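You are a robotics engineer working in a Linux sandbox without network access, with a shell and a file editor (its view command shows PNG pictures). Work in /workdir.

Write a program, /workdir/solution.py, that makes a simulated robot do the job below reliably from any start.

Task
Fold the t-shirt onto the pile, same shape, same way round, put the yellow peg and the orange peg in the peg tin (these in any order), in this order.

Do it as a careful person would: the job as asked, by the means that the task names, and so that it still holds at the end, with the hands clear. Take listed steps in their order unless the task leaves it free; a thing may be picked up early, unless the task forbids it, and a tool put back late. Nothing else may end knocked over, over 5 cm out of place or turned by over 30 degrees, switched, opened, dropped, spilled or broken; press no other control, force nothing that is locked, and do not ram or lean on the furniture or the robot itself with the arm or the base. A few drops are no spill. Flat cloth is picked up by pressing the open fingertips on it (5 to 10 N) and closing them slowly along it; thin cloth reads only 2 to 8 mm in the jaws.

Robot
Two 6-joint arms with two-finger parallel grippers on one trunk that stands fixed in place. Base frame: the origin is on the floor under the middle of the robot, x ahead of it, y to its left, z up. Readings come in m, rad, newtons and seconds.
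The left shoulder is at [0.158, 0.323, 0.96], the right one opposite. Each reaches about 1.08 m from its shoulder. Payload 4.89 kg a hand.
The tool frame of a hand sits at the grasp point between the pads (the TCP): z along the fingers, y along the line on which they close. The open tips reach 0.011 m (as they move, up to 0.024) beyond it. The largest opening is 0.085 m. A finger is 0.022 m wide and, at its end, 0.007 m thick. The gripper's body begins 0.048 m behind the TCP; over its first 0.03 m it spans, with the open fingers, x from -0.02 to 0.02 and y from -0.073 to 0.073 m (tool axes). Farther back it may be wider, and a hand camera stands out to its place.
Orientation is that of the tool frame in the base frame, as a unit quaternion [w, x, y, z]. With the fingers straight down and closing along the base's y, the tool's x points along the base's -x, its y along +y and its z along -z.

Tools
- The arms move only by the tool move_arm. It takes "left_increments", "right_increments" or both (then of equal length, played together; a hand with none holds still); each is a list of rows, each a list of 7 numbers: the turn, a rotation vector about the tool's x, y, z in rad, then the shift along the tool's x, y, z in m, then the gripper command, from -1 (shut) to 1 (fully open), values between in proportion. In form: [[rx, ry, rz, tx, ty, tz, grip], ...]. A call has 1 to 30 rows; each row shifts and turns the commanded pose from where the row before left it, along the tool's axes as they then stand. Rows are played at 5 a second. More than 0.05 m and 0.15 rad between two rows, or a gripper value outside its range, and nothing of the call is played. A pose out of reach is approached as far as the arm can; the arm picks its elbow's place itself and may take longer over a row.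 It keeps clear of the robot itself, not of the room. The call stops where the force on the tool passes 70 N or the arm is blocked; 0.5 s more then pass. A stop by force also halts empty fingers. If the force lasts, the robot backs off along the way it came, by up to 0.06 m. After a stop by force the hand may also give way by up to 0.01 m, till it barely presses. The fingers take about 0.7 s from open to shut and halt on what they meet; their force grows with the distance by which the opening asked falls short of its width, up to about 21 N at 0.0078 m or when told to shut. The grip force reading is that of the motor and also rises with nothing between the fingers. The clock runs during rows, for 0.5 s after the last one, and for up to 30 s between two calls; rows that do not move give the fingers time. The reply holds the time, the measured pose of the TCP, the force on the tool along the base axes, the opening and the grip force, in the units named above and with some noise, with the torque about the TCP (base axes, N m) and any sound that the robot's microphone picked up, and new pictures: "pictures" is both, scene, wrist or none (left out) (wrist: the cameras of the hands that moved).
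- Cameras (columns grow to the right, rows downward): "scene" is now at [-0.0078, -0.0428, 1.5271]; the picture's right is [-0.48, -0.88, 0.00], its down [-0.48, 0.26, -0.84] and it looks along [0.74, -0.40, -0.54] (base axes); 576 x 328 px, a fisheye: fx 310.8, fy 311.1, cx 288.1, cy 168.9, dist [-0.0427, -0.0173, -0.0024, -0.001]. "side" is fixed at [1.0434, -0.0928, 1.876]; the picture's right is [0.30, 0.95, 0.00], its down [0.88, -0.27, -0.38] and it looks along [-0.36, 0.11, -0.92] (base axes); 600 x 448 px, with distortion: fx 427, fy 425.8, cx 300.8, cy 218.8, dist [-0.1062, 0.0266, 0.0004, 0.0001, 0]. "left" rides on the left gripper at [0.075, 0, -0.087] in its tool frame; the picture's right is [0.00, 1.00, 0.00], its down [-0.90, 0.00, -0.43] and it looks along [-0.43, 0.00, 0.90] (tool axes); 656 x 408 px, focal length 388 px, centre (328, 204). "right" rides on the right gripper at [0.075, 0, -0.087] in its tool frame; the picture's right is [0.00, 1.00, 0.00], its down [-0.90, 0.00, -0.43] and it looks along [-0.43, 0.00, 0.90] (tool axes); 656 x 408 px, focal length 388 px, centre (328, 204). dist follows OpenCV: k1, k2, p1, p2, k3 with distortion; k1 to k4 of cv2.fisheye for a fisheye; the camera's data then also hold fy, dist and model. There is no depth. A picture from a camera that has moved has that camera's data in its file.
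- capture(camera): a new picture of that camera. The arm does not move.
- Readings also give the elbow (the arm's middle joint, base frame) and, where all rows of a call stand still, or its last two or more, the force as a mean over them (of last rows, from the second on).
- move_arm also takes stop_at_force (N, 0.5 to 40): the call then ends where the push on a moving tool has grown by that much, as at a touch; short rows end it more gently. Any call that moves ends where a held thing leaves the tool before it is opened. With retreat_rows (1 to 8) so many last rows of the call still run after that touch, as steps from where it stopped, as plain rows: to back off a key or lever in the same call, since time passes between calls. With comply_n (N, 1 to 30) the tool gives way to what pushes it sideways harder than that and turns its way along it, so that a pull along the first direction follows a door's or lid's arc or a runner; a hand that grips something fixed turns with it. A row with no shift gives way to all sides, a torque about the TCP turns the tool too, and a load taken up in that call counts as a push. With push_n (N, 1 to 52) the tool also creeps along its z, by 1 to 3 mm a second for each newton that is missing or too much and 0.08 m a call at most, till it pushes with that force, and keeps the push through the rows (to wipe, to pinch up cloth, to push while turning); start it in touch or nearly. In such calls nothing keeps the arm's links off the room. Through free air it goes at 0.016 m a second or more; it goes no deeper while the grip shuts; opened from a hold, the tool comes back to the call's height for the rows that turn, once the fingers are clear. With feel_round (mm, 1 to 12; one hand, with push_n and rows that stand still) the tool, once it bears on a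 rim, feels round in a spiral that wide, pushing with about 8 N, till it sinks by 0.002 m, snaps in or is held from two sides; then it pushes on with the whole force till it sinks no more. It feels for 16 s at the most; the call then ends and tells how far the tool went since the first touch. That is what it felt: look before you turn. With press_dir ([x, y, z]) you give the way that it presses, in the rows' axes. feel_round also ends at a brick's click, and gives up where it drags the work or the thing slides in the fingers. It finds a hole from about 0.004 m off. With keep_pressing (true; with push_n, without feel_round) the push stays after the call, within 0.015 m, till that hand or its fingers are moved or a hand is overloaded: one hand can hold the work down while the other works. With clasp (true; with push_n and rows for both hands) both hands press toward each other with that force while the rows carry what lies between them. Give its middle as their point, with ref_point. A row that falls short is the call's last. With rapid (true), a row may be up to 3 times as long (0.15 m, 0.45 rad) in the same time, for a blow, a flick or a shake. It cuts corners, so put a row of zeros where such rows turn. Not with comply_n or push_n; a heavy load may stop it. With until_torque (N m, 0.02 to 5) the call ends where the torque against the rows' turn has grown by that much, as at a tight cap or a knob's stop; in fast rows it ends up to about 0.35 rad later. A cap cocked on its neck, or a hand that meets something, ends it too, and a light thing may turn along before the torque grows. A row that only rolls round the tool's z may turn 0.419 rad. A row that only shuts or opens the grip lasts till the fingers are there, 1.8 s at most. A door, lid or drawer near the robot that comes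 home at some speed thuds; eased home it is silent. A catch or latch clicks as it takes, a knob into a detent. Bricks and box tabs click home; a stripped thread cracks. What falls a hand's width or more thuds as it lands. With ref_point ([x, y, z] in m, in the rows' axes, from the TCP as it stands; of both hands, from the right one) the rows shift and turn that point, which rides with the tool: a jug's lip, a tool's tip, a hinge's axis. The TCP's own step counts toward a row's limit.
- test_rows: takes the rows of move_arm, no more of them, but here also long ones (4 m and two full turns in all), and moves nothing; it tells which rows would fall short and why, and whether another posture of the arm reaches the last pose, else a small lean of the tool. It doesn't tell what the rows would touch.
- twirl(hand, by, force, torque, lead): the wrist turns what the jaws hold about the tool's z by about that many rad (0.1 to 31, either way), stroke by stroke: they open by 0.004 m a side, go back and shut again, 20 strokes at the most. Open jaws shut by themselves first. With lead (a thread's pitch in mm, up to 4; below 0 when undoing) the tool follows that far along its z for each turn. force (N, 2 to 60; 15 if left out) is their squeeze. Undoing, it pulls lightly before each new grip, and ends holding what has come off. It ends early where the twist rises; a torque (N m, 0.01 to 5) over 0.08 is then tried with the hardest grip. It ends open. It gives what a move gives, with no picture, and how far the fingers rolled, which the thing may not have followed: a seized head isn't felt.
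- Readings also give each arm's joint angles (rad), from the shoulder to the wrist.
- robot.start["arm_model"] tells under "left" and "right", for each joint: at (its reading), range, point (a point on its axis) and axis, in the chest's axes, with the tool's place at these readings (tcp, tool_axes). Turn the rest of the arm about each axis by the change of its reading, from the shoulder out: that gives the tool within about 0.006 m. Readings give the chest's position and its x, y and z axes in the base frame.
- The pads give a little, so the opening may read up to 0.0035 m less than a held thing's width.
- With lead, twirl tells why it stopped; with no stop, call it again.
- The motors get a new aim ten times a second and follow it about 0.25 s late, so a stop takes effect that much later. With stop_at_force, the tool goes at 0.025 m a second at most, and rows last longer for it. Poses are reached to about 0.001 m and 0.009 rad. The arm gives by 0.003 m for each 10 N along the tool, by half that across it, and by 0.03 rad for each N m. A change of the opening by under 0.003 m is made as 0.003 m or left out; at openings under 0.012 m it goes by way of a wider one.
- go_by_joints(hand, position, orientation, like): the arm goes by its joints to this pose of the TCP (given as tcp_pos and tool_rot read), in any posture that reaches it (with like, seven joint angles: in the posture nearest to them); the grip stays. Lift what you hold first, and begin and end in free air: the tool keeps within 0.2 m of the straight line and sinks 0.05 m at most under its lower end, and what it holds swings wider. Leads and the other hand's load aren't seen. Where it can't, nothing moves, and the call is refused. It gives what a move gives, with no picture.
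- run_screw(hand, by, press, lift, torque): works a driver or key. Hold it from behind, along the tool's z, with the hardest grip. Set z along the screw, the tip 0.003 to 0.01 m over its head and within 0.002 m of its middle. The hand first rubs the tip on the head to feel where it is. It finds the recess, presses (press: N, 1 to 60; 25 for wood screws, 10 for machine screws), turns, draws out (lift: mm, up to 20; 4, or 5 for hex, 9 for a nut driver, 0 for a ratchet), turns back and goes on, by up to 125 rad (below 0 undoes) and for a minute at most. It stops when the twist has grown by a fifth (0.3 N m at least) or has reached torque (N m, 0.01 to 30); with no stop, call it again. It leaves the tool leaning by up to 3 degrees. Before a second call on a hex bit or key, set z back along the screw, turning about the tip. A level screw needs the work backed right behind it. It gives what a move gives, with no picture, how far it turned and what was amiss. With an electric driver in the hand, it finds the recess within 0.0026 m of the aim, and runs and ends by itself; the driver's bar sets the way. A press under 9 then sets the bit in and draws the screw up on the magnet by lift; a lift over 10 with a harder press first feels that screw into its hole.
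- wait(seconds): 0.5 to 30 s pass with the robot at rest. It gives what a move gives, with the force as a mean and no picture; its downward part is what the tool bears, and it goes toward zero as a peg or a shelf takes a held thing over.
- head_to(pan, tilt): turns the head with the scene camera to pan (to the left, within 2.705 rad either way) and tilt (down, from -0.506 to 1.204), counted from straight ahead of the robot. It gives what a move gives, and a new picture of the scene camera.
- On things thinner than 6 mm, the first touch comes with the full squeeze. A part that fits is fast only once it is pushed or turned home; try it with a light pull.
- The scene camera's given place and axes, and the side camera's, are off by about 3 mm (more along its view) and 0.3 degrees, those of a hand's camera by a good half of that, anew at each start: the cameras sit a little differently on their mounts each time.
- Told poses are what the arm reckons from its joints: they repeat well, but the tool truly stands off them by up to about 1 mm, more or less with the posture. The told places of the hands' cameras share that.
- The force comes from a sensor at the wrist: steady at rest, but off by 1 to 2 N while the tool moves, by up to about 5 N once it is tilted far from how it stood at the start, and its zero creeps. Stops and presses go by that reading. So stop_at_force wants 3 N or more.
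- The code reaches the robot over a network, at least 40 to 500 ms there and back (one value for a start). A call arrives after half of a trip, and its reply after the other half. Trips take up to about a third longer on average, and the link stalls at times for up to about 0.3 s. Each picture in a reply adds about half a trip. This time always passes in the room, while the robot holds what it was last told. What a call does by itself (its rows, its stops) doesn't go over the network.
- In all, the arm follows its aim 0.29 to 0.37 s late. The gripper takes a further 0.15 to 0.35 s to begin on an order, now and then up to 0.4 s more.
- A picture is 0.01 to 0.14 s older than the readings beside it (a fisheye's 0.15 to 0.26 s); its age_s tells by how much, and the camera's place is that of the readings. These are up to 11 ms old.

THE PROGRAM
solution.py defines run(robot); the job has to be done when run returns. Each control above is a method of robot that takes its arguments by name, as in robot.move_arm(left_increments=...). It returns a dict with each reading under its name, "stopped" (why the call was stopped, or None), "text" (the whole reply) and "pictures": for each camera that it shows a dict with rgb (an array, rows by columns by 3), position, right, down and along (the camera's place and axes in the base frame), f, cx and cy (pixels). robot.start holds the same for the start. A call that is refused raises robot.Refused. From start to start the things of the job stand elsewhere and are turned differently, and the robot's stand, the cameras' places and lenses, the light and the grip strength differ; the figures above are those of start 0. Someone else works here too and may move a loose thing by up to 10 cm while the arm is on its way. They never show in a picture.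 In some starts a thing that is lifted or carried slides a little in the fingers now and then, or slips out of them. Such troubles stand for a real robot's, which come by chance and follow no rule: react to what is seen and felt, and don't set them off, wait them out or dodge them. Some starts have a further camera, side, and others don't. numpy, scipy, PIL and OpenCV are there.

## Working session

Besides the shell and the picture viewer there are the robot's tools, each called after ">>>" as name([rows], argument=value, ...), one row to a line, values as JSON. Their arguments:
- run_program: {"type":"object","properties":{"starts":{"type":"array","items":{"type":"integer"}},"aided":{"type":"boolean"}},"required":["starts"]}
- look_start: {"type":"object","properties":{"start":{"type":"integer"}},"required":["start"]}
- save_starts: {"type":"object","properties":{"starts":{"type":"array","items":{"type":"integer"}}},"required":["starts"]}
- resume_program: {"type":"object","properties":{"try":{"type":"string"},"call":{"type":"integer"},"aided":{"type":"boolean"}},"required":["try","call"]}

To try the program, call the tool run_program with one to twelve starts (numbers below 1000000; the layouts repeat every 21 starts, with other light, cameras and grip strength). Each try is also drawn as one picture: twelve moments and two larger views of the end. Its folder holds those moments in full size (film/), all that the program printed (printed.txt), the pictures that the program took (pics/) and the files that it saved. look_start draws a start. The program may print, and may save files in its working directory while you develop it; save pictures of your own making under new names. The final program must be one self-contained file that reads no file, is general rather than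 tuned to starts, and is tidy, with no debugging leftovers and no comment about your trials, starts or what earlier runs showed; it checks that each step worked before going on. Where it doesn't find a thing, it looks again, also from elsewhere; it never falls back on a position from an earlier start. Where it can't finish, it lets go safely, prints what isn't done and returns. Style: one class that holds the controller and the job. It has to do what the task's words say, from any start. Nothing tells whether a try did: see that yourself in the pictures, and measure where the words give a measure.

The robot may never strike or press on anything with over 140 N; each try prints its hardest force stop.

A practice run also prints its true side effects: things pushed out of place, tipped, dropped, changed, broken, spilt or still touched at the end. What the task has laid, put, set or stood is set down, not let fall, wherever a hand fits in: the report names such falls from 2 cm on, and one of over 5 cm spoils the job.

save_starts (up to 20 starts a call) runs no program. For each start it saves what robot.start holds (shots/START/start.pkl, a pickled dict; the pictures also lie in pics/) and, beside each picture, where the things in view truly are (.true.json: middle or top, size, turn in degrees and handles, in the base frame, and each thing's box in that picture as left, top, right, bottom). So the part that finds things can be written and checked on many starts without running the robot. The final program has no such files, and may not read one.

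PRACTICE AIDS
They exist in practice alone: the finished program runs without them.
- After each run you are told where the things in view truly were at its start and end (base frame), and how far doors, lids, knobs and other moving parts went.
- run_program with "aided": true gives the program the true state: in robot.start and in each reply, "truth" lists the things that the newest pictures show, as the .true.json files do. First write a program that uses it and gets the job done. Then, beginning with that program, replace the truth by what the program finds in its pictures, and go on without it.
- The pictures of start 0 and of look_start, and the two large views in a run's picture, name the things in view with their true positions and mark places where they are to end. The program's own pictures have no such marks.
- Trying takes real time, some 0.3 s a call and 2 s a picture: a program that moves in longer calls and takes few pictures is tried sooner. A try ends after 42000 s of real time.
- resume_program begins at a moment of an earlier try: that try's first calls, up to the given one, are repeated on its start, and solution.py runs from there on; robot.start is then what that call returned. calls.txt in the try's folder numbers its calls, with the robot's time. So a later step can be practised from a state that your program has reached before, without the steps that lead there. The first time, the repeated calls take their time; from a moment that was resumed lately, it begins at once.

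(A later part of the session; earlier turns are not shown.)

View /workdir/v/fin4.png

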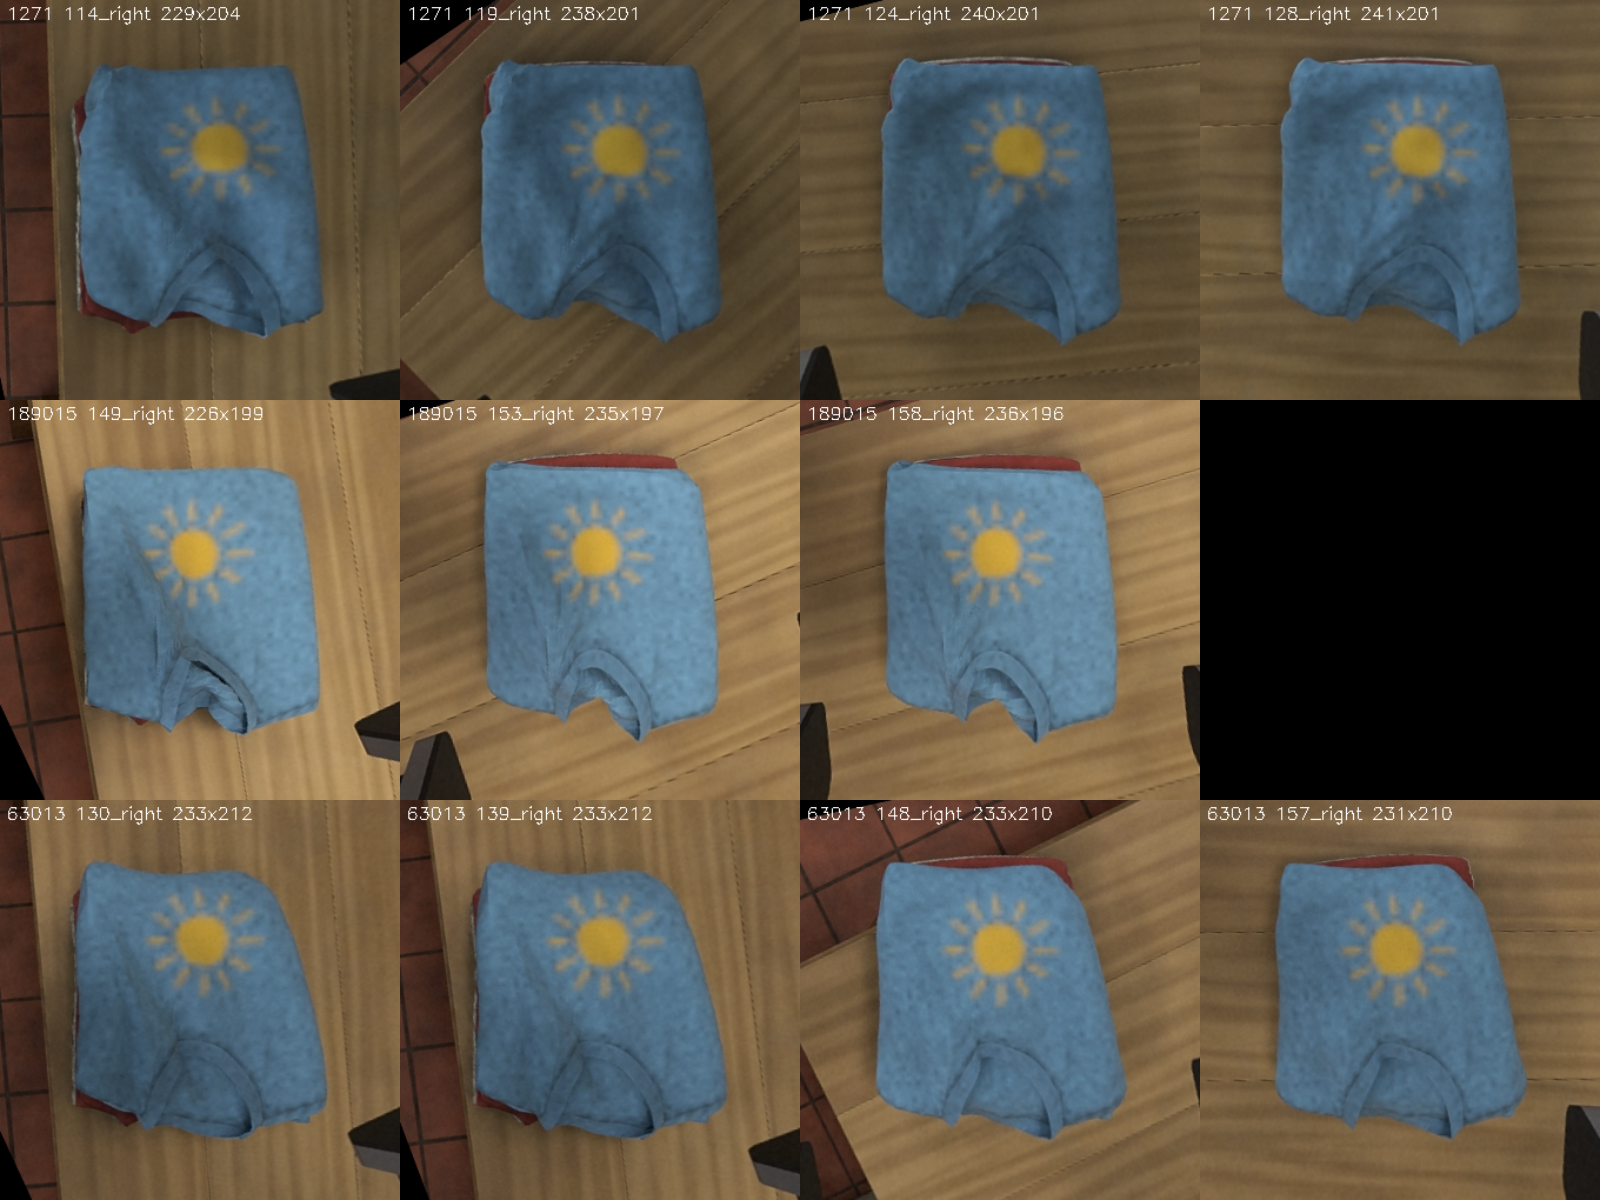

